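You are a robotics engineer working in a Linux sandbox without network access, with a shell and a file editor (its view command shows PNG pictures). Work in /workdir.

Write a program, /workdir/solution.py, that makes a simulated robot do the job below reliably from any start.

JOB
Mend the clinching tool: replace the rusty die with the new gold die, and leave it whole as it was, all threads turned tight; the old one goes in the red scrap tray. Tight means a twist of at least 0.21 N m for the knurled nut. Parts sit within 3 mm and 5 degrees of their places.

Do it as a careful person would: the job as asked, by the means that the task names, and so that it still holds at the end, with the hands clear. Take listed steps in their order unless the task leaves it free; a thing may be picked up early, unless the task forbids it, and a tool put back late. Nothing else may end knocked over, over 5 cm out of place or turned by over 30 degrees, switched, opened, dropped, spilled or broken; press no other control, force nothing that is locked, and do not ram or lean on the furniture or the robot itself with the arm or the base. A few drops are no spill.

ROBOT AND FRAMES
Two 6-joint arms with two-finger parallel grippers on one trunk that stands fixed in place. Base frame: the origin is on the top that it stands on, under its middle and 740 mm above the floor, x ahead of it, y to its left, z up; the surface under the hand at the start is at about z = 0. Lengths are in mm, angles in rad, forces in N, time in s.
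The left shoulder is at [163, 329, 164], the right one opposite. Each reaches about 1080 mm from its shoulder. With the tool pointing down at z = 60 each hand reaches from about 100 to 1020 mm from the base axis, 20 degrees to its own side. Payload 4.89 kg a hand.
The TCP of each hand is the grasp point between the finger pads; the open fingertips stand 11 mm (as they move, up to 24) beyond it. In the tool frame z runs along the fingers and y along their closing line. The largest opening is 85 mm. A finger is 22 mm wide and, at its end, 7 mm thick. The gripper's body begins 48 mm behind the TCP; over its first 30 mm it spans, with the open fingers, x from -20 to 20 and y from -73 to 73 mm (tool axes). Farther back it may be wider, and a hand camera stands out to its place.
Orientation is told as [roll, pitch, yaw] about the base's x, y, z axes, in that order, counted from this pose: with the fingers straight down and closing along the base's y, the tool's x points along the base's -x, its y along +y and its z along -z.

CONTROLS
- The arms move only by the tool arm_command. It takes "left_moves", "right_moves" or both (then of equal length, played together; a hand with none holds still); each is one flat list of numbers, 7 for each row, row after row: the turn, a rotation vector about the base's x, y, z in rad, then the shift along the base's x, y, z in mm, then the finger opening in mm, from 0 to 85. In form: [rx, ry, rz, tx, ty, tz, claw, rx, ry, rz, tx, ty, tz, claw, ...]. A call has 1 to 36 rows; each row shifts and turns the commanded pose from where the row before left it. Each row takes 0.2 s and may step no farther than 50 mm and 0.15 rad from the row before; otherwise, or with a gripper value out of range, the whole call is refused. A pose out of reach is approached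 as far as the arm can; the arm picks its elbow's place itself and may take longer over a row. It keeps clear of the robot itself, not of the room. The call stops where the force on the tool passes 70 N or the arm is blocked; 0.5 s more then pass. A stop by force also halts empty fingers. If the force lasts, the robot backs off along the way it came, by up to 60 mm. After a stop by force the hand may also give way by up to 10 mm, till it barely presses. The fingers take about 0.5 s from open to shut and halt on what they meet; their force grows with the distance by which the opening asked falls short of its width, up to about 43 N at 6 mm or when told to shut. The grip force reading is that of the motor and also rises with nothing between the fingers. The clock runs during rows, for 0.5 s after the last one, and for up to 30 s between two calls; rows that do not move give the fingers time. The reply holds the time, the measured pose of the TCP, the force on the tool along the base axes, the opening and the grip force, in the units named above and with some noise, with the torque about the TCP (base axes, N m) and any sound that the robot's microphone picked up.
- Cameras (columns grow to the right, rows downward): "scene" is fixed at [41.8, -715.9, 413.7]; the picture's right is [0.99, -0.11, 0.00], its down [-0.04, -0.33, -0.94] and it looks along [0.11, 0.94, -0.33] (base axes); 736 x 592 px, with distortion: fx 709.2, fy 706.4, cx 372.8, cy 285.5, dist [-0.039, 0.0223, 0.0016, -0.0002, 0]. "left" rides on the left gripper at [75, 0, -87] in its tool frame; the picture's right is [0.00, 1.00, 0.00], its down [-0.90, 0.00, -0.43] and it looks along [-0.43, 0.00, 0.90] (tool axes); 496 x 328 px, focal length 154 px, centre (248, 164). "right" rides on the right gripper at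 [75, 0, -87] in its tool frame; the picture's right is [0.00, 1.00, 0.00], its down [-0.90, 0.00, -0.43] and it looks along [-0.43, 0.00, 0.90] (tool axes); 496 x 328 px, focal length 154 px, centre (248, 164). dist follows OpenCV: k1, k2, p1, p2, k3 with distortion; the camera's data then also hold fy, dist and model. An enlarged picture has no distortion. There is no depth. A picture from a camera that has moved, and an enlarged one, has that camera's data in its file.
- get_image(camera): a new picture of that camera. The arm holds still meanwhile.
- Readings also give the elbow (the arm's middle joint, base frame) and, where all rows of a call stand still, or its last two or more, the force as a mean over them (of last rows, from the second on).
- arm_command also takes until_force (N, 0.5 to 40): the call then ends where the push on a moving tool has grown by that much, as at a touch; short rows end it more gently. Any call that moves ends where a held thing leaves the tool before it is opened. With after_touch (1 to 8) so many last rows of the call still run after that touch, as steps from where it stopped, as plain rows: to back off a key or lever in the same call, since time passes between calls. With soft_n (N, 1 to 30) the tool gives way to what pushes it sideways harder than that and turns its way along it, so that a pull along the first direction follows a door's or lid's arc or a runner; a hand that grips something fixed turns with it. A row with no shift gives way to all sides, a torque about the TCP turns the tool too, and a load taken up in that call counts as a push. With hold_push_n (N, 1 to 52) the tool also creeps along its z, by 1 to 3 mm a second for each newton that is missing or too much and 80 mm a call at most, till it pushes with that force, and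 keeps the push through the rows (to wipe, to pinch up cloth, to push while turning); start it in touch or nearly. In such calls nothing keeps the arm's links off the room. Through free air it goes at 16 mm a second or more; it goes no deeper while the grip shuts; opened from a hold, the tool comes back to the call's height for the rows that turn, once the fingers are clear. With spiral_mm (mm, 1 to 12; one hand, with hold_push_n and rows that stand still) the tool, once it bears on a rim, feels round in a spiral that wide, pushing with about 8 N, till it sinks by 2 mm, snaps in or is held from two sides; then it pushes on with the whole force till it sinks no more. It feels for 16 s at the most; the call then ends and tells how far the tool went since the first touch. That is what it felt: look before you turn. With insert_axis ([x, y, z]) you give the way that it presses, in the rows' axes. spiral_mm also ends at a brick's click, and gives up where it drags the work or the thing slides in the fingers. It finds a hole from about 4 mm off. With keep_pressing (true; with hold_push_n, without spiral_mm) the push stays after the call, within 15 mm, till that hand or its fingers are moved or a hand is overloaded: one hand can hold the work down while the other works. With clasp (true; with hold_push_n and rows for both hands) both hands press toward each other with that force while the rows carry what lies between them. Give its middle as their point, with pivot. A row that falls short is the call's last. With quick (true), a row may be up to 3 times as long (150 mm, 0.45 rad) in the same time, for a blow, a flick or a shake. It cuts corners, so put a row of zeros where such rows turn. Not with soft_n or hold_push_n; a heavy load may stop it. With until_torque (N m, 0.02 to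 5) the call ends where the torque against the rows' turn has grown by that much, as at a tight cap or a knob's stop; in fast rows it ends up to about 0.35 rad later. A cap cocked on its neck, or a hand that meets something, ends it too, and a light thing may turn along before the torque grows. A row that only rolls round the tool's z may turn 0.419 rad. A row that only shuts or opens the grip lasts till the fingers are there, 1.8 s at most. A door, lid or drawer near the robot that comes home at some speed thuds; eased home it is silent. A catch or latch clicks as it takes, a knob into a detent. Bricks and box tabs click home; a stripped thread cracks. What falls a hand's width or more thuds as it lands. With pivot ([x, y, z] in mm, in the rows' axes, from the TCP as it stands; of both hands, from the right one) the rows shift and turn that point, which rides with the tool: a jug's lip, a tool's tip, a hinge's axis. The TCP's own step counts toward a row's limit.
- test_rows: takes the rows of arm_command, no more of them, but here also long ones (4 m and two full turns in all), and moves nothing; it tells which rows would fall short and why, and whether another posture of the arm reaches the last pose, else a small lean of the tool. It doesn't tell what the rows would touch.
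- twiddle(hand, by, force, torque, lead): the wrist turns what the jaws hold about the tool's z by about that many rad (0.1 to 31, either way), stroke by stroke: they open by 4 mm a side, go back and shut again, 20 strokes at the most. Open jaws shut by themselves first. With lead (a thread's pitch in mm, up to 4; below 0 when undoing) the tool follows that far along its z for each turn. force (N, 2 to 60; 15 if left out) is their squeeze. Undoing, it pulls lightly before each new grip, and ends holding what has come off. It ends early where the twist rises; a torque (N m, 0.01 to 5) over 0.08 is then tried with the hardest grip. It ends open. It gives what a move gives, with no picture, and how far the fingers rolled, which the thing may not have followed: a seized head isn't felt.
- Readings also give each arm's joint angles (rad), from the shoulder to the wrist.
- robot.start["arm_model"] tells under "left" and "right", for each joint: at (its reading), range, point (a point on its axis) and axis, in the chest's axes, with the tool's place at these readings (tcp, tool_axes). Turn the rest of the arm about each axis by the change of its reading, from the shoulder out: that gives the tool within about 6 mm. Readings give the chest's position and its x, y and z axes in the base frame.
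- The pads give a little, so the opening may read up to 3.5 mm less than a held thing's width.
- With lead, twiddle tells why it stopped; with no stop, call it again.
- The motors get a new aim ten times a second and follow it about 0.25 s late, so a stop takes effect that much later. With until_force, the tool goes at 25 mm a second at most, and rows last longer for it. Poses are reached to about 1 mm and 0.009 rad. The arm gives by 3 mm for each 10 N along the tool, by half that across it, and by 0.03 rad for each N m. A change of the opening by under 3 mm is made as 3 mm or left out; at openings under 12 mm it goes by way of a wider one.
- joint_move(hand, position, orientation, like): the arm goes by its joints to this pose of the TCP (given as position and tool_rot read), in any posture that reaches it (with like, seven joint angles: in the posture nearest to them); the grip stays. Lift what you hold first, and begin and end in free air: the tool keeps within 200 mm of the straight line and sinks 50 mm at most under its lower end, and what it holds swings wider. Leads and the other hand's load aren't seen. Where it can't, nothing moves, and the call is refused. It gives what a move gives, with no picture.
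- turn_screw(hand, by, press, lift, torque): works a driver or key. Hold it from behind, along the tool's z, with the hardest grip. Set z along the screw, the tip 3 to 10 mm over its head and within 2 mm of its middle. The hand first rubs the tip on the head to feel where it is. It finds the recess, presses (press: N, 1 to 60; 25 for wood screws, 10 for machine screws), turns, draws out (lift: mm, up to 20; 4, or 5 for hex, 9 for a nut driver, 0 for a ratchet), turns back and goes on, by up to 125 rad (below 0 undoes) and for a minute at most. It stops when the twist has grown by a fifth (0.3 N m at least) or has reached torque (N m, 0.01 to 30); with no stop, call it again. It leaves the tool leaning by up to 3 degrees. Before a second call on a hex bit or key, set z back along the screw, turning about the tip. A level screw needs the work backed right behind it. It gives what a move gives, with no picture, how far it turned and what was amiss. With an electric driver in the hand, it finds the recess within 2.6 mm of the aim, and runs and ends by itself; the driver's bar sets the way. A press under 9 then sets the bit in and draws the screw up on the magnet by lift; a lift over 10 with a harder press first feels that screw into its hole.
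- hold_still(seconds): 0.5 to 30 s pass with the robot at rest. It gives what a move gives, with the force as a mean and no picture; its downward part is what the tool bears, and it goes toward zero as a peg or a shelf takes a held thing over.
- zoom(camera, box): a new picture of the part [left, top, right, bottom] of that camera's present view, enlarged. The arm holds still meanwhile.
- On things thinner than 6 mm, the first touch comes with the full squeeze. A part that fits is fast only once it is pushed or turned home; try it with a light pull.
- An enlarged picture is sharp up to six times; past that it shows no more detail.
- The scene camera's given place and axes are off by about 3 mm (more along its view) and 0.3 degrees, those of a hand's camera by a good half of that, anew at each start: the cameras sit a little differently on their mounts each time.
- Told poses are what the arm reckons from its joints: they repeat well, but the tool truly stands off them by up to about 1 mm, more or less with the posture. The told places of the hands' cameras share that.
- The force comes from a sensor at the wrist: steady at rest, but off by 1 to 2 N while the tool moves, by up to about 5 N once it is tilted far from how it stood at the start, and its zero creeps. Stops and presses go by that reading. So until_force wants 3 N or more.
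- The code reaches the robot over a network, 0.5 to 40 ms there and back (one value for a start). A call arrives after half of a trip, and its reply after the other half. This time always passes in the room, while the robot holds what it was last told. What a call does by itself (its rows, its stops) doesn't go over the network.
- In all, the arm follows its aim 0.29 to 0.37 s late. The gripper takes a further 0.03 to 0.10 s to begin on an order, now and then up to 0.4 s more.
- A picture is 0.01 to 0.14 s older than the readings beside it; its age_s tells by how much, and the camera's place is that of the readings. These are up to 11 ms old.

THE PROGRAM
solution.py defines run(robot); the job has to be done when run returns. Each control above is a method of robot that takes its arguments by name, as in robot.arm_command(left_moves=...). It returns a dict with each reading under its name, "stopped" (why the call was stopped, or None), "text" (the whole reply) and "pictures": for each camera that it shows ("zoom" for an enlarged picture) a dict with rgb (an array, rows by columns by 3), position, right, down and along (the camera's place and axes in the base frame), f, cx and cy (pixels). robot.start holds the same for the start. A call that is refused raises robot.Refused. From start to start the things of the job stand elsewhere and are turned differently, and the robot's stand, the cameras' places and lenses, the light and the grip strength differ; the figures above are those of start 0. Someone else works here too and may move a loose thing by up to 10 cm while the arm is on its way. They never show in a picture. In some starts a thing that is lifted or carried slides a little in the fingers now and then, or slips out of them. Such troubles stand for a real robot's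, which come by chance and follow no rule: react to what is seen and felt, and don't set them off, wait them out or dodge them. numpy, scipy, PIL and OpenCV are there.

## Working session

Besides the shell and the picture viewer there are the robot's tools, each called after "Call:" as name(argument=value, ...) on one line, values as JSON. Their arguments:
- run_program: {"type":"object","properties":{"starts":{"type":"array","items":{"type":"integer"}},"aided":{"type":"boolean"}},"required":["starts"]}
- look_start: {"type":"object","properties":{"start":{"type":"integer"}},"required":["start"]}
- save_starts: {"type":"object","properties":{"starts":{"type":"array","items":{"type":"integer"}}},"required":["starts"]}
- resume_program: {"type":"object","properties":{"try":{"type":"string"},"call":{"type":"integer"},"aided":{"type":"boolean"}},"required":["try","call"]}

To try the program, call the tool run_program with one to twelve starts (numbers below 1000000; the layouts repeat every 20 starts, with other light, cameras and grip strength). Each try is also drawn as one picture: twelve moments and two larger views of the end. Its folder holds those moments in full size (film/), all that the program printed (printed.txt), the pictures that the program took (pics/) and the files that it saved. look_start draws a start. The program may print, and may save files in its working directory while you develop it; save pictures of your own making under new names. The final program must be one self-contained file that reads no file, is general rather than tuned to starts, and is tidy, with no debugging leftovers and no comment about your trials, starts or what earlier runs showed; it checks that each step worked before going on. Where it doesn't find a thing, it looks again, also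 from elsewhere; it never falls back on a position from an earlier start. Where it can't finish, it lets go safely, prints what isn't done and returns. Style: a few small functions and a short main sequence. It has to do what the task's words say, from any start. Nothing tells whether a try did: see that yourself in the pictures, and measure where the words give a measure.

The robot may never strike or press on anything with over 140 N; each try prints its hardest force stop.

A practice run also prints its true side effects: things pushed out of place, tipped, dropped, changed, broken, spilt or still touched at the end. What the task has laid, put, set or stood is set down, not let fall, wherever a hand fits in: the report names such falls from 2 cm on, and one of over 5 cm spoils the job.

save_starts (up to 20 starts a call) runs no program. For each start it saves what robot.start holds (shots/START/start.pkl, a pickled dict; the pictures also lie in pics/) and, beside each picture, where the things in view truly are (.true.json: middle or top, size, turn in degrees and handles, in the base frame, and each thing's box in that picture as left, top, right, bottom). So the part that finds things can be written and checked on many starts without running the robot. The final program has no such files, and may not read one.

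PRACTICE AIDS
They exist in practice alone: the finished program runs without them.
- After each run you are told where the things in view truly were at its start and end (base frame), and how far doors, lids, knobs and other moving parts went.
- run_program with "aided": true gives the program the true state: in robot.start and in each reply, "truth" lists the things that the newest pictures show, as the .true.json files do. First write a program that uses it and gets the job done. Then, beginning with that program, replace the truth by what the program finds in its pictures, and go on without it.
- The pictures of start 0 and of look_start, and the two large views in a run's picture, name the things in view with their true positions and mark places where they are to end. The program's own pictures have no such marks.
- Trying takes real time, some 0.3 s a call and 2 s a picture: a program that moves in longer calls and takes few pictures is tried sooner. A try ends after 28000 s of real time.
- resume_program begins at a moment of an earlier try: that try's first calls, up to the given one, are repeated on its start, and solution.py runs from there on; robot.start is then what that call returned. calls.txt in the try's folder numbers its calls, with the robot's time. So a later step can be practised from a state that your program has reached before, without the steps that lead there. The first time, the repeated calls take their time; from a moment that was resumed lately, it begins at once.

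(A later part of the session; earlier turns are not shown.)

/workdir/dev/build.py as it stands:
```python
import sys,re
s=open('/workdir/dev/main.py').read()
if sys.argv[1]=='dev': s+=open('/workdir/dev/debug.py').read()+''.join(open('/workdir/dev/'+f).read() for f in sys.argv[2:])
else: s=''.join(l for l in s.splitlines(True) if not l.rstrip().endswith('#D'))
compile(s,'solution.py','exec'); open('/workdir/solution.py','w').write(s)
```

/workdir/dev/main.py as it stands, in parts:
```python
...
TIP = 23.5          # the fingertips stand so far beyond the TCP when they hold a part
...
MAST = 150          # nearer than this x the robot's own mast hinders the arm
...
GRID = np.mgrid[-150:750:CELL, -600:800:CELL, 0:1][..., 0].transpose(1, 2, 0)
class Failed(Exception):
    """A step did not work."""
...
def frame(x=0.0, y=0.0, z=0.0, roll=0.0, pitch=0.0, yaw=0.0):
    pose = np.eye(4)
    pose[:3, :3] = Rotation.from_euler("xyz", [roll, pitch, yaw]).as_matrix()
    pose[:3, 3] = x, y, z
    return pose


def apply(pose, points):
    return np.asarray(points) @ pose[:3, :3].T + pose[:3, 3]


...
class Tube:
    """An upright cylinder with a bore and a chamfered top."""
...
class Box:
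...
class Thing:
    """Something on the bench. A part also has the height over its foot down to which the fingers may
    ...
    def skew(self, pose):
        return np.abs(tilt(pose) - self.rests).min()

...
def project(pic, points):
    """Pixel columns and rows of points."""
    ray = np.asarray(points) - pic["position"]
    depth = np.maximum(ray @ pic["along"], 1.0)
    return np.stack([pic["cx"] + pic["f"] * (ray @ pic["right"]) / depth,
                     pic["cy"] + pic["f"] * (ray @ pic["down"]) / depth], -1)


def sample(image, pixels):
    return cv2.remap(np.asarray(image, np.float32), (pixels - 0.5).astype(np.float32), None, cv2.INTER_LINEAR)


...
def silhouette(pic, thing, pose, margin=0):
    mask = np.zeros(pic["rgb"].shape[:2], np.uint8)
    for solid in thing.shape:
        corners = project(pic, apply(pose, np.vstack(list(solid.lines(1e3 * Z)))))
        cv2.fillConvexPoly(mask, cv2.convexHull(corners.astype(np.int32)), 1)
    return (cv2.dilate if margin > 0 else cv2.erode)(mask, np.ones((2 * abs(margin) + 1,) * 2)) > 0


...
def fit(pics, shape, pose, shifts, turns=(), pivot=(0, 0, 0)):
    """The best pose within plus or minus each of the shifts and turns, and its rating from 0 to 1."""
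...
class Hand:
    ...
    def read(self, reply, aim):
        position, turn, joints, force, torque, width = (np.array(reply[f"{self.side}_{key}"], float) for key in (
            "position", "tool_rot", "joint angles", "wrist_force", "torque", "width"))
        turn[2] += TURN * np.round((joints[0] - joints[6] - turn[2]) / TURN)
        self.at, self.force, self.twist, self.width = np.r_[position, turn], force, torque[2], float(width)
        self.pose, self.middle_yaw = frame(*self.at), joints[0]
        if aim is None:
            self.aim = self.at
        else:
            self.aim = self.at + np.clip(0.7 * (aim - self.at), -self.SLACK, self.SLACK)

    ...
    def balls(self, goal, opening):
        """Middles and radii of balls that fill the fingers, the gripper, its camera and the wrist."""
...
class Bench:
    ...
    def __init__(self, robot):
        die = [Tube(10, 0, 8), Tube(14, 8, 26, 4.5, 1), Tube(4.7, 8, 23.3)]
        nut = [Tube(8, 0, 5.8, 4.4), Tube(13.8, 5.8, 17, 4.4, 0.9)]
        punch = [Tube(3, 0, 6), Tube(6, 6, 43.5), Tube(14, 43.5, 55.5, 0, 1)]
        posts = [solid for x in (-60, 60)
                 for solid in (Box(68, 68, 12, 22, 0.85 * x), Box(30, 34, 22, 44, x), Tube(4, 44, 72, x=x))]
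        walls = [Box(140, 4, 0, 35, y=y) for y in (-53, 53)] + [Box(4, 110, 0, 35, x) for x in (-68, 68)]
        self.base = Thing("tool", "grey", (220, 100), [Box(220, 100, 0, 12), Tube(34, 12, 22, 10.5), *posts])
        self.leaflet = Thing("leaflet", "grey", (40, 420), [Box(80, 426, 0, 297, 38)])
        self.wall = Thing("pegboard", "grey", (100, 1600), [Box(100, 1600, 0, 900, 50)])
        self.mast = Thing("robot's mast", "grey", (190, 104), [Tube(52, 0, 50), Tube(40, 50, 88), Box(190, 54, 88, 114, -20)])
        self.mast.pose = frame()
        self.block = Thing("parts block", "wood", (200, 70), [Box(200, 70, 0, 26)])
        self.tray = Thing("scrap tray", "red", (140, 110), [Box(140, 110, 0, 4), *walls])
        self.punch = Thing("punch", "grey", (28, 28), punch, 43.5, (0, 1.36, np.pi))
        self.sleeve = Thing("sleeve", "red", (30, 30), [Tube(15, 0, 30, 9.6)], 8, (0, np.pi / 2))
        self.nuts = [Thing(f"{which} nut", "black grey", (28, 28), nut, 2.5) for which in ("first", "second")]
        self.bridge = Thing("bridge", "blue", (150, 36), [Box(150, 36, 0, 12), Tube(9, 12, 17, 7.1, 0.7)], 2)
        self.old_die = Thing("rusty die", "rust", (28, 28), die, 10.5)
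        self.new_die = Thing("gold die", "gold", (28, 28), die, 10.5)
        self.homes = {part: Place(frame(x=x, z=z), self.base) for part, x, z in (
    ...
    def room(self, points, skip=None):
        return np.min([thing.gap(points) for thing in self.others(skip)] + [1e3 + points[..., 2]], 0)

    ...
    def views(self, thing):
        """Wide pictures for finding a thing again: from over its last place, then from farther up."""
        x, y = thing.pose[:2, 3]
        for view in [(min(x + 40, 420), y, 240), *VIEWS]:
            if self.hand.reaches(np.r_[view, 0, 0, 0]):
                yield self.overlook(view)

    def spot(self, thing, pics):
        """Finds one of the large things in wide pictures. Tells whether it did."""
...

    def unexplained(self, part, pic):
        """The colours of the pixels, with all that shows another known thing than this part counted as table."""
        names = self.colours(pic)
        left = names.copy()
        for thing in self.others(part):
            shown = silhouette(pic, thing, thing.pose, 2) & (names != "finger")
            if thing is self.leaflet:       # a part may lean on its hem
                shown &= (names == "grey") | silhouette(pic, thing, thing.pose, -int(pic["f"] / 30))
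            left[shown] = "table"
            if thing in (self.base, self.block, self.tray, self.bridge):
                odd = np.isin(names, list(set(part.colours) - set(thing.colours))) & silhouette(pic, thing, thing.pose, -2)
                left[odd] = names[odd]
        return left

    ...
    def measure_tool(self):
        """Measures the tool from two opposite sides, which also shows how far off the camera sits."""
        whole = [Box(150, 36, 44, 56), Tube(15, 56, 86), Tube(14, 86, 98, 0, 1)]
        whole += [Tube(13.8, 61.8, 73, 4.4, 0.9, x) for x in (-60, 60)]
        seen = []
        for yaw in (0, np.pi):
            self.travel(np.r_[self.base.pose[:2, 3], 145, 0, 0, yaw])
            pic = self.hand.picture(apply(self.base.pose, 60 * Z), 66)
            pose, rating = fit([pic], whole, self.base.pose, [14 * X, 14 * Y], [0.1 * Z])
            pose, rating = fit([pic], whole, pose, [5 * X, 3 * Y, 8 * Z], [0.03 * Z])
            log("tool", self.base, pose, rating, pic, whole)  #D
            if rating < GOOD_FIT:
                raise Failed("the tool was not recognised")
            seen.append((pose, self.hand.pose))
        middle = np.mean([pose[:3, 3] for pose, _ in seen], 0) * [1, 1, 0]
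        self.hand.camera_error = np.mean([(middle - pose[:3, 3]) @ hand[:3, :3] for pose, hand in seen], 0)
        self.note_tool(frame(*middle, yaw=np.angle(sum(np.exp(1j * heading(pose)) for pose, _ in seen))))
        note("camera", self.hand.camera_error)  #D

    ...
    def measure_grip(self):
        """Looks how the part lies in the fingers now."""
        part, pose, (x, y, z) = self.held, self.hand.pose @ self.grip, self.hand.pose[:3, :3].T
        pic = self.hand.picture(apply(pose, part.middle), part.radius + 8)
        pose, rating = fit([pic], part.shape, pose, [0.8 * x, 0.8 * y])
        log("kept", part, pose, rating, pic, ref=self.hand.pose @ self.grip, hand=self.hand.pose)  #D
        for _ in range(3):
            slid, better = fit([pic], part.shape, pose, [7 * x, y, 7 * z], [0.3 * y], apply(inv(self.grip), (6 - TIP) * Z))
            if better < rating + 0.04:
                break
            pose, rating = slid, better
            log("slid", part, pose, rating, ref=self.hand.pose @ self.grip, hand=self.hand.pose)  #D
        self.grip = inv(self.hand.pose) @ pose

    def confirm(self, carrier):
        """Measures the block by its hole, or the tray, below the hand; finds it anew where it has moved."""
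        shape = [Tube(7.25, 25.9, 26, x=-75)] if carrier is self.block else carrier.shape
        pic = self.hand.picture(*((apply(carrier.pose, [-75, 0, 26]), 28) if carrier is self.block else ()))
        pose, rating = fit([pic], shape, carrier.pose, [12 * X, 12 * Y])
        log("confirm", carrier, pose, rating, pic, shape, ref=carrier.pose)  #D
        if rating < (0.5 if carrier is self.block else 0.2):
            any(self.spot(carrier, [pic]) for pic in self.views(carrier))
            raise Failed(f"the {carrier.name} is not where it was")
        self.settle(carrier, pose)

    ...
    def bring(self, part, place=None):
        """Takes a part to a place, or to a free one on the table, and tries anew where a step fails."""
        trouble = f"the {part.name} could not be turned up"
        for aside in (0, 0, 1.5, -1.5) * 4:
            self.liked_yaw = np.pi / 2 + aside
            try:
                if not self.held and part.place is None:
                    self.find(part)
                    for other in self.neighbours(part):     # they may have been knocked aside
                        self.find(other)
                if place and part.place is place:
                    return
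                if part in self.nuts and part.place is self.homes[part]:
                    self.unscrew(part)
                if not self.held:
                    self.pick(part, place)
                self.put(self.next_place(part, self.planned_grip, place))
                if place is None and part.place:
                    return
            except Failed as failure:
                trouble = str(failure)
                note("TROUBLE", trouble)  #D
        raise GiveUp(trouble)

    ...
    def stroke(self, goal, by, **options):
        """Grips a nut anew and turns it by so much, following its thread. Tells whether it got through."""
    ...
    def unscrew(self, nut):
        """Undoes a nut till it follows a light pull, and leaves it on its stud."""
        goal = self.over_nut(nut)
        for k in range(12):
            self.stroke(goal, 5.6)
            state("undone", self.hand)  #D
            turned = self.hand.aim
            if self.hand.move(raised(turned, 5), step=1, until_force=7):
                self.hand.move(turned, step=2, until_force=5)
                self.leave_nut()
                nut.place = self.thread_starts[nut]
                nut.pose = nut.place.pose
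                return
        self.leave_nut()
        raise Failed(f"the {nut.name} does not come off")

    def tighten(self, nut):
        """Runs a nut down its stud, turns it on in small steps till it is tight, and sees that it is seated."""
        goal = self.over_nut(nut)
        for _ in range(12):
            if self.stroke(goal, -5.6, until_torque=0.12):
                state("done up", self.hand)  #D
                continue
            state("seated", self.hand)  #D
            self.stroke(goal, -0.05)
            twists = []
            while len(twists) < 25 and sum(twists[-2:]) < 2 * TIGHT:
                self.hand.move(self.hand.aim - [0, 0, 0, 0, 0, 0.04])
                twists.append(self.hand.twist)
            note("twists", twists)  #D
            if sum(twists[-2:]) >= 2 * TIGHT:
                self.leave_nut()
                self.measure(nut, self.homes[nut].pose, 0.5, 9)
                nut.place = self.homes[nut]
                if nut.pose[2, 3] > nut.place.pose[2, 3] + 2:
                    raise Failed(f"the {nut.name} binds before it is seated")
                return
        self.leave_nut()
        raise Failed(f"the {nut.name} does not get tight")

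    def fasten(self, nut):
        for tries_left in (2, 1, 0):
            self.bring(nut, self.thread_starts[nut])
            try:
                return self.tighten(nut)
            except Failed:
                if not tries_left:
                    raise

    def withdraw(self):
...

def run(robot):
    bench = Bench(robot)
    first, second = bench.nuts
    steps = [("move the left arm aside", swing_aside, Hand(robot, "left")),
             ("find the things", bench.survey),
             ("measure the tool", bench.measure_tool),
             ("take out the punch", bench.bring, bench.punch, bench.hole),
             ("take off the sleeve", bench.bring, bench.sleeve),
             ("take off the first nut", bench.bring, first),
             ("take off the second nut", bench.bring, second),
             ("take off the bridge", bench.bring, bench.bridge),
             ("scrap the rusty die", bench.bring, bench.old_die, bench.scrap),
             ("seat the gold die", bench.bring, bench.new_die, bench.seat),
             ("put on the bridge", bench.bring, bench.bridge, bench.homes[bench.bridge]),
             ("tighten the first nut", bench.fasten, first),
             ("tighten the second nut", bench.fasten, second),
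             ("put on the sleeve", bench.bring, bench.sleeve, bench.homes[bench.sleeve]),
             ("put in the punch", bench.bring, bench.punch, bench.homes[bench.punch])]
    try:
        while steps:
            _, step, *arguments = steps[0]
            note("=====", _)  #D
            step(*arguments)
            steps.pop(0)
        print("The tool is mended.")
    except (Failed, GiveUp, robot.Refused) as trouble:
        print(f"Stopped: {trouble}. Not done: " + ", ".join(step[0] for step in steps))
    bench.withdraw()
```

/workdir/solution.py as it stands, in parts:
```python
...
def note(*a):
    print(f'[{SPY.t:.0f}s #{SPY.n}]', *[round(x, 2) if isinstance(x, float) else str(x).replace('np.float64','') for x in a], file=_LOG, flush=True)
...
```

```bash
cd /workdir; sed -n '/put on the bridge/,/tighten the first/p' runs/031_start126/log.txt | grep -v "travel\|kept\|slid" | cut -c1-170 | head -14; grep "examine bridge\|drag" runs/031_start125/log.txt | cut -c1-170
```

```text
[407s #304] ===== put on the bridge
[412s #308] pick bridge lean 0.0 at [261.28 381.8   47.56  -0.     0.     1.56]
[412s #309] measure bridge [251.9 381.    0. ] yaw 95.1  r 0.10 d [-9.27 -0.75  0.  ] rot [0.  0.  0.1] ([210.0, 387.0], 0.0, -89.0, 0)
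[412s #309] TROUBLE the bridge is not where it should be
[416s #313] blobs bridge [(209, 386, 0.8), (621, 240, -2.0)]
[422s #327] examine bridge [208.9 387.8  -1. ] yaw 90.8  r 0.87  ([210.0, 387.0], 0.0, -89.0, 0)
[422s #345] drag bridge True [ 0.09 -1.    0.  ] (np.int64(0), array([208.75, 390.73,  34.75,   0.  ,  -0.  ,   0.52]))
[451s #352] TROUBLE the bridge or its place is out of reach
[454s #356] blobs bridge [(94, 384, -0.8), (97, 479, -1.9), (212, 351, 0.9), (620, 241, -2.1)]
[458s #362]   ! route refused True [212.2  351.53 109.85   0.     0.     1.57] [212.03 351.58 110.     0.     0.    -1.43]
[472s #366] examine bridge [213.6 352.2  -0.7] yaw 90.9 tilt 4 r 0.82  ([213.0, 351.0], 0.0, -89.0, 0)
[505s #375] pick bridge lean 0.3 at [213.27 348.22  49.64  -0.     0.3   -1.55]
[505s #376] measure bridge [212.1 351.9   0. ] yaw 91.3  r 0.61 d [-1.03 -0.17  0.  ] rot [0. 0. 0.] ([213.0, 351.0], 0.0, -89.0, 0)
[509s #379] gripped at [212.4 348.3  27.5] yaw -1.55 off [ 0.2  0.2 -0.2] w 35.8 F [ 0.3 -1.1 -0.5] T 0.02 
[519s #390] examine bridge [221.3 255.6  18. ] yaw -101.3 tilt 178 r 0.78  ([280.0, 150.0], 44.0, -90.0, 0)
[519s #391] drag bridge True [-0.74  0.68  0.  ] (np.int64(0), array([223.79, 253.5 ,  34.75,   0.  ,  -0.  ,   2.62]))
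[582s #410] examine bridge [220.6 255.9  17.9] yaw -101.3 tilt 171 r 0.78  ([280.0, 150.0], 44.0, -90.0, 0)
[582s #411] drag bridge True [-0.74  0.68  0.  ] (np.int64(0), array([223.75, 253.75,  39.49,   0.  ,  -0.  ,   3.14]))
[644s #431] examine bridge [221.  255.2  18. ] yaw -101.4 tilt 178 r 0.78  ([280.0, 150.0], 44.0, -90.0, 0)
[644s #432] drag bridge True [-0.74  0.68  0.  ] (np.int64(0), array([223.36, 253.44,  34.75,   0.  ,  -0.  ,  -0.52]))
[696s #451] examine bridge [217.4 256.5  16.3] yaw -98.6 tilt 179 r 0.79  ([280.0, 150.0], 44.0, -90.0, 0)
[696s #452] drag bridge True [-0.74  0.68  0.  ] (np.int64(0), array([219.69, 254.43,  34.75,   0.  ,  -0.  ,   2.62]))
[759s #471] examine bridge [214.7 256.3  15.3] yaw -98.3 tilt 179 r 0.76  ([280.0, 150.0], 44.0, -90.0, 0)
[759s #472] drag bridge True [-0.74  0.68  0.  ] (np.int64(0), array([216.81, 254.47,  34.75,   0.  ,  -0.  ,   2.62]))
[804s #491] examine bridge [207.2 258.    0.3] yaw -97.5 tilt 1 r 0.85  ([280.0, 150.0], 44.0, -90.0, 0)
[804s #492] drag bridge True [-0.74  0.68  0.  ] (np.int64(0), array([209.24, 256.  ,  34.75,   0.  ,  -0.  ,   3.67]))
[855s #512] examine bridge [180.5 282.7   1.2] yaw 78.0 tilt 4 r 0.78  ([280.0, 150.0], 44.0, -90.0, 0)
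```

Call:
run_program(starts=[136,139,124,131,137,138], aided=true)

```text
start 136: the program ran to its end; ended at 965 s after 721 calls; force stops 0; side effects: none; picture: runs/032_start136/film.png
truly, at the start (base frame, mm): gold die middle [222.0, 324.0, 13.0], turned 35.0 degrees; guide bridge middle [180.0, 150.0, 53.0], turned -90.0 degrees; red spring sleeve middle [180.0, 150.0, 71.0], turned -90.0 degrees; punch middle [180.0, 150.0, 70.0], turned -90.0 degrees; knurled nut middle [180.0, 210.0, 65.0], turned -90.0 degrees; knurled nut middle [180.0, 90.0, 65.0], turned -90.0 degrees; rusty die middle [180.0, 150.0, 27.0], turned -90.0 degrees; red scrap tray top [240.0, -129.0, 4.0], turned -95.0 degrees; leaflet middle [468.0, 184.0, 133.0], turned -102.0 degrees; red scrap tray middle [240.0, -129.0, 18.0], turned -95.0 degrees; parts block middle [260.0, 530.0, 13.0], turned -90.0 degrees
truly, at the end (base frame, mm): gold die middle [180.0, 150.0, 27.0], turned 35.0 degrees; guide bridge middle [180.0, 151.0, 53.0], turned -90.0 degrees; red spring sleeve middle [180.0, 151.0, 71.0], turned -86.0 degrees; punch middle [180.0, 151.0, 70.0], turned 82.0 degrees; knurled nut middle [180.0, 210.0, 64.0], turned 17.0 degrees; knurled nut middle [180.0, 90.0, 64.0], turned 166.0 degrees; rusty die middle [242.0, -130.0, 17.0], turned 34.0 degrees; red scrap tray top [241.0, -129.0, 4.0], turned -95.0 degrees; leaflet middle [468.0, 184.0, 133.0], turned -102.0 degrees; red scrap tray middle [241.0, -129.0, 18.0], turned -95.0 degrees
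The tool is mended.

start 139: the program ran to its end; ended at 834 s after 995 calls; force stops 0; side effects: none; picture: runs/032_start139/film.png
truly, at the start (base frame, mm): gold die middle [192.0, 170.0, 13.0], turned -16.0 degrees; guide bridge middle [180.0, 0.0, 53.0], turned -90.0 degrees; red spring sleeve middle [180.0, 0.0, 71.0], turned -90.0 degrees; punch middle [180.0, 0.0, 70.0], turned -90.0 degrees; knurled nut middle [180.0, 60.0, 65.0], turned -90.0 degrees; knurled nut middle [180.0, -60.0, 65.0], turned -90.0 degrees; red scrap tray top [378.0, -346.0, 4.0], turned -105.0 degrees; leaflet middle [399.0, 40.0, 133.0], turned -98.0 degrees; red scrap tray middle [378.0, -346.0, 18.0], turned -105.0 degrees
truly, at the end (base frame, mm): guide bridge middle [180.0, 0.0, 53.0], turned -90.0 degrees; red spring sleeve middle [180.0, -1.0, 71.0], turned -90.0 degrees; punch middle [180.0, 0.0, 70.0], turned -91.0 degrees; knurled nut middle [180.0, 60.0, 64.0], turned -28.0 degrees; knurled nut middle [180.0, -60.0, 64.0], turned -105.0 degrees; rusty die middle [378.0, -347.0, 17.0], turned -43.0 degrees; red scrap tray top [378.0, -346.0, 4.0], turned -105.0 degrees; leaflet middle [399.0, 40.0, 133.0], turned -98.0 degrees
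The tool is mended.

start 124: the program ran to its end; ended at 754 s after 557 calls; force stops 0; side effects: none; picture: runs/032_start124/film.png
truly, at the start (base frame, mm): gold die middle [198.0, 280.0, 13.0], turned 21.0 degrees; guide bridge middle [280.0, 0.0, 53.0], turned -90.0 degrees; red spring sleeve middle [280.0, 0.0, 71.0], turned -90.0 degrees; punch middle [280.0, 0.0, 70.0], turned -90.0 degrees; knurled nut middle [280.0, 60.0, 65.0], turned -90.0 degrees; knurled nut middle [280.0, -60.0, 65.0], turned -90.0 degrees; red scrap tray top [285.0, -351.0, 4.0], turned -91.0 degrees; leaflet middle [575.0, -41.0, 133.0], turned -101.0 degrees; red scrap tray middle [285.0, -351.0, 18.0], turned -91.0 degrees; parts block middle [360.0, 380.0, 13.0], turned -90.0 degrees
truly, at the end (base frame, mm): guide bridge middle [280.0, 0.0, 53.0], turned -90.0 degrees; red spring sleeve middle [280.0, 0.0, 71.0], turned -90.0 degrees; punch middle [280.0, 0.0, 70.0], turned -90.0 degrees; knurled nut middle [280.0, 60.0, 64.0], turned -29.0 degrees; knurled nut middle [280.0, -60.0, 64.0], turned 52.0 degrees; rusty die middle [286.0, -351.0, 17.0], turned -46.0 degrees; red scrap tray top [285.0, -351.0, 4.0], turned -91.0 degrees; leaflet middle [575.0, -41.0, 133.0], turned -101.0 degrees; red scrap tray middle [285.0, -351.0, 18.0], turned -91.0 degrees
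The tool is mended.

start 131: the program ran to its end; ended at 885 s after 636 calls; force stops 0; side effects: none; picture: runs/032_start131/film.png
truly, at the start (base frame, mm): gold die middle [144.0, 238.0, 13.0], turned -143.0 degrees; guide bridge middle [230.0, 100.0, 53.0], turned -90.0 degrees; red spring sleeve middle [230.0, 100.0, 71.0], turned -90.0 degrees; punch middle [230.0, 100.0, 70.0], turned -90.0 degrees; knurled nut middle [230.0, 160.0, 65.0], turned -90.0 degrees; knurled nut middle [230.0, 40.0, 65.0], turned -90.0 degrees; rusty die middle [230.0, 100.0, 27.0], turned -90.0 degrees; red scrap tray top [297.0, -301.0, 4.0], turned -77.0 degrees; leaflet middle [433.0, 108.0, 133.0], turned -81.0 degrees; parts block middle [310.0, 480.0, 13.0], turned -90.0 degrees
truly, at the end (base frame, mm): gold die middle [230.0, 100.0, 27.0], turned -143.0 degrees; guide bridge middle [230.0, 100.0, 53.0], turned -90.0 degrees; red spring sleeve middle [230.0, 100.0, 71.0], turned 128.0 degrees; punch middle [230.0, 100.0, 70.0], turned -90.0 degrees; knurled nut middle [230.0, 160.0, 64.0], turned -27.0 degrees; knurled nut middle [230.0, 40.0, 64.0], turned -28.0 degrees; rusty die middle [299.0, -302.0, 17.0], turned -136.0 degrees; red scrap tray top [297.0, -301.0, 4.0], turned -77.0 degrees; leaflet middle [433.0, 108.0, 133.0], turned -81.0 degrees
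The tool is mended.

start 137: the program ran to its end; ended at 723 s after 517 calls; force stops 0; side effects: none; picture: runs/032_start137/film.png
truly, at the start (base frame, mm): gold die middle [182.0, 241.0, 13.0], turned -57.0 degrees; guide bridge middle [280.0, 100.0, 53.0], turned -90.0 degrees; red spring sleeve middle [280.0, 100.0, 71.0], turned -90.0 degrees; punch middle [280.0, 100.0, 70.0], turned -90.0 degrees; knurled nut middle [280.0, 160.0, 65.0], turned -90.0 degrees; knurled nut middle [280.0, 40.0, 65.0], turned -90.0 degrees; red scrap tray top [267.0, -270.0, 4.0], turned -114.0 degrees; leaflet middle [580.0, -11.0, 133.0], turned -95.0 degrees; parts block middle [360.0, 480.0, 13.0], turned -90.0 degrees; red scrap tray middle [267.0, -270.0, 18.0], turned -114.0 degrees
truly, at the end (base frame, mm): guide bridge middle [279.0, 100.0, 53.0], turned -90.0 degrees; red spring sleeve middle [279.0, 99.0, 71.0], turned -90.0 degrees; punch middle [279.0, 100.0, 70.0], turned -91.0 degrees; knurled nut middle [280.0, 160.0, 64.0], turned -29.0 degrees; knurled nut middle [280.0, 40.0, 64.0], turned -37.0 degrees; rusty die middle [266.0, -270.0, 17.0], turned 58.0 degrees; red scrap tray top [267.0, -270.0, 4.0], turned -114.0 degrees; leaflet middle [580.0, -11.0, 133.0], turned -95.0 degrees; red scrap tray middle [267.0, -270.0, 18.0], turned -114.0 degrees
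The tool is mended.

start 138: the program ran to its end; ended at 712 s after 504 calls; force stops 0; side effects: none; picture: runs/032_start138/film.png
truly, at the start (base frame, mm): gold die middle [150.0, 268.0, 13.0], turned 33.0 degrees; guide bridge middle [280.0, 0.0, 53.0], turned -90.0 degrees; red spring sleeve middle [280.0, 0.0, 71.0], turned -90.0 degrees; punch middle [280.0, 0.0, 70.0], turned -90.0 degrees; knurled nut middle [280.0, 60.0, 65.0], turned -90.0 degrees; knurled nut middle [280.0, -60.0, 65.0], turned -90.0 degrees; rusty die middle [280.0, 0.0, 27.0], turned -90.0 degrees; red scrap tray top [332.0, -264.0, 4.0], turned -123.0 degrees; leaflet middle [568.0, -106.0, 133.0], turned -86.0 degrees; parts block middle [360.0, 380.0, 13.0], turned -90.0 degrees; red scrap tray middle [332.0, -264.0, 18.0], turned -123.0 degrees
truly, at the end (base frame, mm): gold die middle [280.0, 0.0, 27.0], turned 32.0 degrees; guide bridge middle [280.0, 0.0, 53.0], turned -90.0 degrees; red spring sleeve middle [280.0, 0.0, 71.0], turned -90.0 degrees; punch middle [280.0, 0.0, 70.0], turned -90.0 degrees; knurled nut middle [280.0, 60.0, 64.0], turned -28.0 degrees; knurled nut middle [280.0, -60.0, 64.0], turned -35.0 degrees; rusty die middle [329.0, -262.0, 17.0], turned 18.0 degrees; red scrap tray top [331.0, -264.0, 4.0], turned -123.0 degrees; leaflet middle [568.0, -106.0, 133.0], turned -86.0 degrees; red scrap tray middle [331.0, -264.0, 18.0], turned -123.0 degrees
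The tool is mended.
```

```bash
cd /workdir && cp dev/main.py dev/main_v7.py && python3 - <<'E'
s=open('dev/main.py').read()
def rep(a,b):
    global s
    assert s.count(a)==1,(s.count(a),a)
    s=s.replace(a,b)
rep('''        for tries_left in (2, 1, 0):
            self.bring(nut, self.thread_starts[nut])
            try:
                return self.tighten(nut)
            except Failed:
                if not tries_left:
                    raise
''','''        self.bring(nut, self.thread_starts[nut])
        self.tighten(nut)
''')
rep('''def run(robot):
''','''def insist(step, *arguments):
    """Takes a step, and up to twice more if it fails."""
    for _ in range(2):
        try:
            return step(*arguments)
        except Failed as failure:
            print(f"Trying again: {failure}.")
    return step(*arguments)


def run(robot):
''')
rep('''            _, step, *arguments = steps[0]
            note("=====", _)  #D
            step(*arguments)
''','''            note("=====", steps[0][0])  #D
            insist(*steps[0][1:])
''')
rep("except (Failed, GiveUp, robot.Refused) as trouble:","except Exception as trouble:        # whatever it is, the hand has to let go safely\n        note(_tb.format_exc())  #D")
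rep('''                raise Failed("the tool was not recognised")
''','''                self.spot_anew(self.base)
''')
rep('''            any(self.spot(carrier, [pic]) for pic in self.views(carrier))
            raise Failed(f"the {carrier.name} is not where it was")
''','''            self.spot_anew(carrier)
''')
rep('''    def unexplained(self''','''    def spot_anew(self, thing):
        """Looks for a large thing that is not where it was, and ends the step that needed it."""
        found = any(self.spot(thing, [pic]) for pic in self.views(thing))
        raise Failed(f"the {thing.name} was " + ("elsewhere" if found else "not found"))

    def unexplained(self''')
rep('''                trouble = str(failure)
''','''                trouble = str(failure)
                print(f"Trying again: {trouble}.")
''')
rep("        for k in range(12):\n            self.stroke(goal, 5.6)","        for _ in range(12):\n            self.stroke(goal, 5.6)")
rep('''                    raise Failed(f"the {nut.name} binds before it is seated")
''','''                    raise Failed(f"the {nut.name} binds before it is seated")
                print(f"The {nut.name} is tight at {np.mean(twists[-2:]):.2f} N m.")
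''')
rep('''        self.mast = Thing("robot's mast", "grey", (190, 104), [Tube(52, 0, 50), Tube(40, 50, 88), Box(190, 54, 88, 114, -20)])
        self.mast.pose = frame()
''','''        self.mast = Thing("robot's mast", "grey", (190, 104), mast)
        self.mast.pose = frame()
''')
rep('''        self.base = Thing("tool"''','''        mast = [Tube(52, 0, 50), Tube(40, 50, 88), Box(190, 54, 88, 114, -20)]
        self.base = Thing("tool"''')
open('dev/main.py','w').write(s)
E
python3 dev/build.py final && wc -l solution.py && (python3 -m pyflakes solution.py || true); grep -n "note(\|log(\|state(\|dump(\|#D\|_tb" solution.py; awk 'length>120{print FILENAME": "FNR": "length}' solution.py; grep -n "#" solution.py | grep -v "^[0-9]*:# ---\|^[0-9]*:    # [a-z]*$"
```

```text
1074 solution.py
170:    red, green, blue = logs = np.log(cv2.GaussianBlur(pic["rgb"], (0, 0), 0.7) + 4.0).transpose(2, 0, 1)
223:        image = cv2.GaussianBlur(np.log(pic["rgb"].astype(np.float32) + 20), (0, 0), sigma)
644:            found += [(GRID[patches == k].mean(0), own[patches == k].mean() - abs(np.log(areas[k] / size)))
solution.py: 87: 122
solution.py: 275: 125
solution.py: 553: 121
solution.py: 602: 127
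solution.py: 632: 123
solution.py: 642: 122
solution.py: 688: 122
solution.py: 700: 123
solution.py: 725: 131
solution.py: 781: 123
solution.py: 785: 123
solution.py: 832: 125
17:TIP = 23.5          # the fingertips stand so far beyond the TCP when they hold a part
18:PITCH = 1.25        # of the studs' thread
19:TIGHT = 0.36        # twist given to the nuts, N m
20:CLEAR = 12          # room kept between the travelling hand and all things
21:CEILING = 450.0     # and the height that it stays under
22:HUB = (260, 40, 0)  # here the hand can turn every way
23:MAST = 150          # nearer than this x the robot's own mast hinders the arm
613:            pose = pose @ frame(yaw=np.pi)      # its hole is at the end towards the tool
628:            if thing is self.leaflet:       # a part may lean on its hem
929:            if place.carrier is self.base:      # lay it aside, for a new grip
944:                    for other in self.neighbours(part):     # they may have been knocked aside
1072:    except Exception as trouble:        # whatever it is, the hand has to let go safely
python3.13: No module named pyflakes
```

```bash
cd /workdir && awk 'length>120{print FNR": "$0}' solution.py
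```

```text
87:         rings = {(self.radius, self.foot), (self.radius, self.top - self.chamfer), (self.radius - self.chamfer, self.top)}
275:     """For each tilt, the poses that best suit the pictures and their masks among all in which a part can lie near a spot."""
553:         awkward = 10 * abs(goal[5] - self.liked_yaw) + 200 * abs(goal[3]) + 2 * max(0, min(goal[0], MAST) - balls[-3, 0])
602:             votes = sample(np.where(own, 1, np.where(names == "finger", 0, -1)), project(pic, GRID + (0 if sheet else 18) * Z))
632:                 odd = np.isin(names, list(set(part.colours) - set(thing.colours))) & silhouette(pic, thing, thing.pose, -2)
642:             patches = cv2.connectedComponents(np.pad(bare < 0.5, 1, constant_values=True).astype(np.uint8))[1][1:-1, 1:-1]
688:         found, rating = fit([pic], part.shape, pose, [reach * X, reach * Y] + [rise * Z] * (rise > 0), turns, part.middle)
700:             slid, better = fit([pic], part.shape, pose, [7 * x, y, 7 * z], [0.3 * y], apply(inv(self.grip), (6 - TIP) * Z))
725:         spots += [apply(thing.pose, x * X) for thing, x in ((self.tray, -35), (self.tray, 35), (self.block, -70), (self.block, 0))]
781:         return 0.02 * max(0, -1 - points[:, 2].min()) + 0.1 * (part.skew(pose) > 0.1 and self.room(points, part).min() > 5)
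785:         places = [self.thread_starts.get(part), self.homes.get(part, self.seat), self.hole if part is self.punch else None]
832:         """Draws a loose part that the fingers cannot get round into the open: the bridge by its boss, others from behind."""
```

```bash
cd /workdir && python3 - <<'E'
s=open('dev/main.py').read()
def rep(a,b):
    global s
    assert s.count(a)==1,(s.count(a),a)
    s=s.replace(a,b)
rep('''        rings = {(self.radius, self.foot), (self.radius, self.top - self.chamfer), (self.radius - self.chamfer, self.top)}
''','''        rings = {(self.radius, self.foot), (self.radius, self.top - self.chamfer),
                 (self.radius - self.chamfer, self.top)}
''')
rep("For each tilt, the poses that best suit the pictures and their masks among all in which a part can lie near a spot.","For each tilt, the poses of a part lying near a spot that best suit the pictures and their masks.")
rep('''        awkward = 10 * abs(goal[5] - self.liked_yaw) + 200 * abs(goal[3]) + 2 * max(0, min(goal[0], MAST) - balls[-3, 0])
''','''        towards_mast = max(0, min(goal[0], MAST) - balls[-3, 0])
        awkward = 10 * abs(goal[5] - self.liked_yaw) + 200 * abs(goal[3]) + 2 * towards_mast
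''')
rep('''            votes = sample(np.where(own, 1, np.where(names == "finger", 0, -1)), project(pic, GRID + (0 if sheet else 18) * Z))
''','''            pixels = project(pic, GRID + (0 if sheet else 18) * Z)
            votes = sample(np.where(own, 1, np.where(names == "finger", 0, -1)), pixels)
''')
rep('''                odd = np.isin(names, list(set(part.colours) - set(thing.colours))) & silhouette(pic, thing, thing.pose, -2)
''','''                odd = np.isin(names, list(set(part.colours) - set(thing.colours)))
                odd &= silhouette(pic, thing, thing.pose, -2)
''')
rep('''            patches = cv2.connectedComponents(np.pad(bare < 0.5, 1, constant_values=True).astype(np.uint8))[1][1:-1, 1:-1]
''','''            covered = np.pad(bare < 0.5, 1, constant_values=True).astype(np.uint8)
            patches = cv2.connectedComponents(covered)[1][1:-1, 1:-1]
''')
rep('''        found, rating = fit([pic], part.shape, pose, [reach * X, reach * Y] + [rise * Z] * (rise > 0), turns, part.middle)
''','''        shifts = [reach * X, reach * Y] + [rise * Z] * (rise > 0)
        found, rating = fit([pic], part.shape, pose, shifts, turns, part.middle)
''')
rep('''        for _ in range(3):
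            slid, better = fit([pic], part.shape, pose, [7 * x, y, 7 * z], [0.3 * y], apply(inv(self.grip), (6 - TIP) * Z))
''','''        pads = apply(inv(self.grip), (6 - TIP) * Z)
        for _ in range(3):
            slid, better = fit([pic], part.shape, pose, [7 * x, y, 7 * z], [0.3 * y], pads)
''')
rep('''        spots += [apply(thing.pose, x * X) for thing, x in ((self.tray, -35), (self.tray, 35), (self.block, -70), (self.block, 0))]
''','''        spots += [apply(self.tray.pose, x * X) for x in (-35, 35)] + [apply(self.block.pose, x * X) for x in (-70, 0)]
''')
rep('''        return 0.02 * max(0, -1 - points[:, 2].min()) + 0.1 * (part.skew(pose) > 0.1 and self.room(points, part).min() > 5)
''','''        unpropped = part.skew(pose) > 0.1 and self.room(points, part).min() > 5
        return 0.02 * max(0, -1 - points[:, 2].min()) + 0.1 * unpropped
''')
rep('''        places = [self.thread_starts.get(part), self.homes.get(part, self.seat), self.hole if part is self.punch else None]
''','''        places = [self.thread_starts.get(part), self.homes.get(part, self.seat), part is self.punch and self.hole]
''')
rep("Draws a loose part that the fingers cannot get round into the open: the bridge by its boss, others from behind.","Draws a hemmed-in loose part into the open: the bridge by its boss, others from behind.")
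open('dev/main.py','w').write(s)
E
python3 dev/build.py final && awk 'length>120' solution.py; python3 - <<'E'
import ast,builtins,symtable,re
src=open('/workdir/solution.py').read()
top=symtable.symtable(src,'s','exec'); G={s.get_name() for s in top.get_symbols() if s.is_assigned() or s.is_imported() or s.is_namespace()}
def walk(t):
    for s in t.get_symbols():
        n=s.get_name()
        if s.is_global() and s.is_referenced() and n not in G and not hasattr(builtins,n): print('UNDEFINED',t.get_name(),n)
    for c in t.get_children(): walk(c)
walk(top)
T=ast.parse(src)
for f in ast.walk(T):
    if isinstance(f,ast.FunctionDef):
        st={n.id for n in ast.walk(f) if isinstance(n,ast.Name) and isinstance(n.ctx,ast.Store)}|{a.arg for a in f.args.args}
        ld={n.id for n in ast.walk(f) if isinstance(n,ast.Name) and isinstance(n.ctx,ast.Load)}
        if st-ld-{'_','self'}: print('unused in',f.name,st-ld-{'_','self'})
        if len(re.findall(r'\b'+f.name+r'\b',src))<2: print('unused def',f.name)
for g in G:
    if len(re.findall(r'\b'+g+r'\b',src))<2: print('unused global',g)
for a in set(re.findall(r'self\.(\w+)',src)):
    if len(re.findall(r'\.'+a+r'\b',src))<2 and 'def '+a not in src: print('unused attr',a)
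E
tail -62 solution.py; cp solution.py dev/final_a.py
```

```text
unused def run
unused in lines {'eye'}
unused global run
unused attr force
                self.hand.move(self.hand.aim - [0, 0, 0, 0, 0, 0.04])
                twists.append(self.hand.twist)
            if sum(twists[-2:]) >= 2 * TIGHT:
                self.leave_nut()
                self.measure(nut, self.homes[nut].pose, 0.5, 9)
                nut.place = self.homes[nut]
                if nut.pose[2, 3] > nut.place.pose[2, 3] + 2:
                    raise Failed(f"the {nut.name} binds before it is seated")
                print(f"The {nut.name} is tight at {np.mean(twists[-2:]):.2f} N m.")
                return
        self.leave_nut()
        raise Failed(f"the {nut.name} does not get tight")

    def fasten(self, nut):
        self.bring(nut, self.thread_starts[nut])
        self.tighten(nut)

    def withdraw(self):
        """Sets down what the hand still holds and takes the hand clear."""
        if self.held:
            self.hand.move(at_height(self.hand.aim, TIP), step=5, until_force=4)
            self.release()
        self.hand.move(claw=max(self.hand.claw, 42))
        self.hand.move(at_height(self.hand.aim, max(self.hand.aim[2], 260)))


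def insist(step, *arguments):
    """Takes a step, and up to twice more if it fails."""
    for _ in range(2):
        try:
            return step(*arguments)
        except Failed as failure:
            print(f"Trying again: {failure}.")
    return step(*arguments)


def run(robot):
    bench = Bench(robot)
    first, second = bench.nuts
    steps = [("move the left arm aside", swing_aside, Hand(robot, "left")),
             ("find the things", bench.survey),
             ("measure the tool", bench.measure_tool),
             ("take out the punch", bench.bring, bench.punch, bench.hole),
             ("take off the sleeve", bench.bring, bench.sleeve),
             ("take off the first nut", bench.bring, first),
             ("take off the second nut", bench.bring, second),
             ("take off the bridge", bench.bring, bench.bridge),
             ("scrap the rusty die", bench.bring, bench.old_die, bench.scrap),
             ("seat the gold die", bench.bring, bench.new_die, bench.seat),
             ("put on the bridge", bench.bring, bench.bridge, bench.homes[bench.bridge]),
             ("tighten the first nut", bench.fasten, first),
             ("tighten the second nut", bench.fasten, second),
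             ("put on the sleeve", bench.bring, bench.sleeve, bench.homes[bench.sleeve]),
             ("put in the punch", bench.bring, bench.punch, bench.homes[bench.punch])]
    try:
        while steps:
            insist(*steps[0][1:])
            steps.pop(0)
        print("The tool is mended.")
    except Exception as trouble:        # whatever it is, the hand has to let go safely
        print(f"Stopped: {trouble}. Not done: " + ", ".join(step[0] for step in steps))
    bench.withdraw()
```

```bash
cd /workdir && python3 - <<'E'
s=open('dev/main.py').read()
def rep(a,b):
    global s
    assert s.count(a)==1,(s.count(a),a)
    s=s.replace(a,b)
rep('''        position, turn, joints, force, torque, width = (np.array(reply[f"{self.side}_{key}"], float) for key in (
            "position", "tool_rot", "joint angles", "wrist_force", "torque", "width"))
''','''        position, turn, joints, torque, width = (np.array(reply[f"{self.side}_{key}"], float) for key in (
            "position", "tool_rot", "joint angles", "torque", "width"))
        self.force = np.array(reply[f"{self.side}_wrist_force"])  #D
''')
rep("self.at, self.force, self.twist, self.width = np.r_[position, turn], force, torque[2], float(width)","self.at, self.twist, self.width = np.r_[position, turn], torque[2], float(width)")
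open('dev/main.py','w').write(s)
E
python3 dev/build.py final && cp solution.py dev/final_a.py && md5sum solution.py
```

```text
4a3358b251441b8015a2216d70610966  solution.py
```

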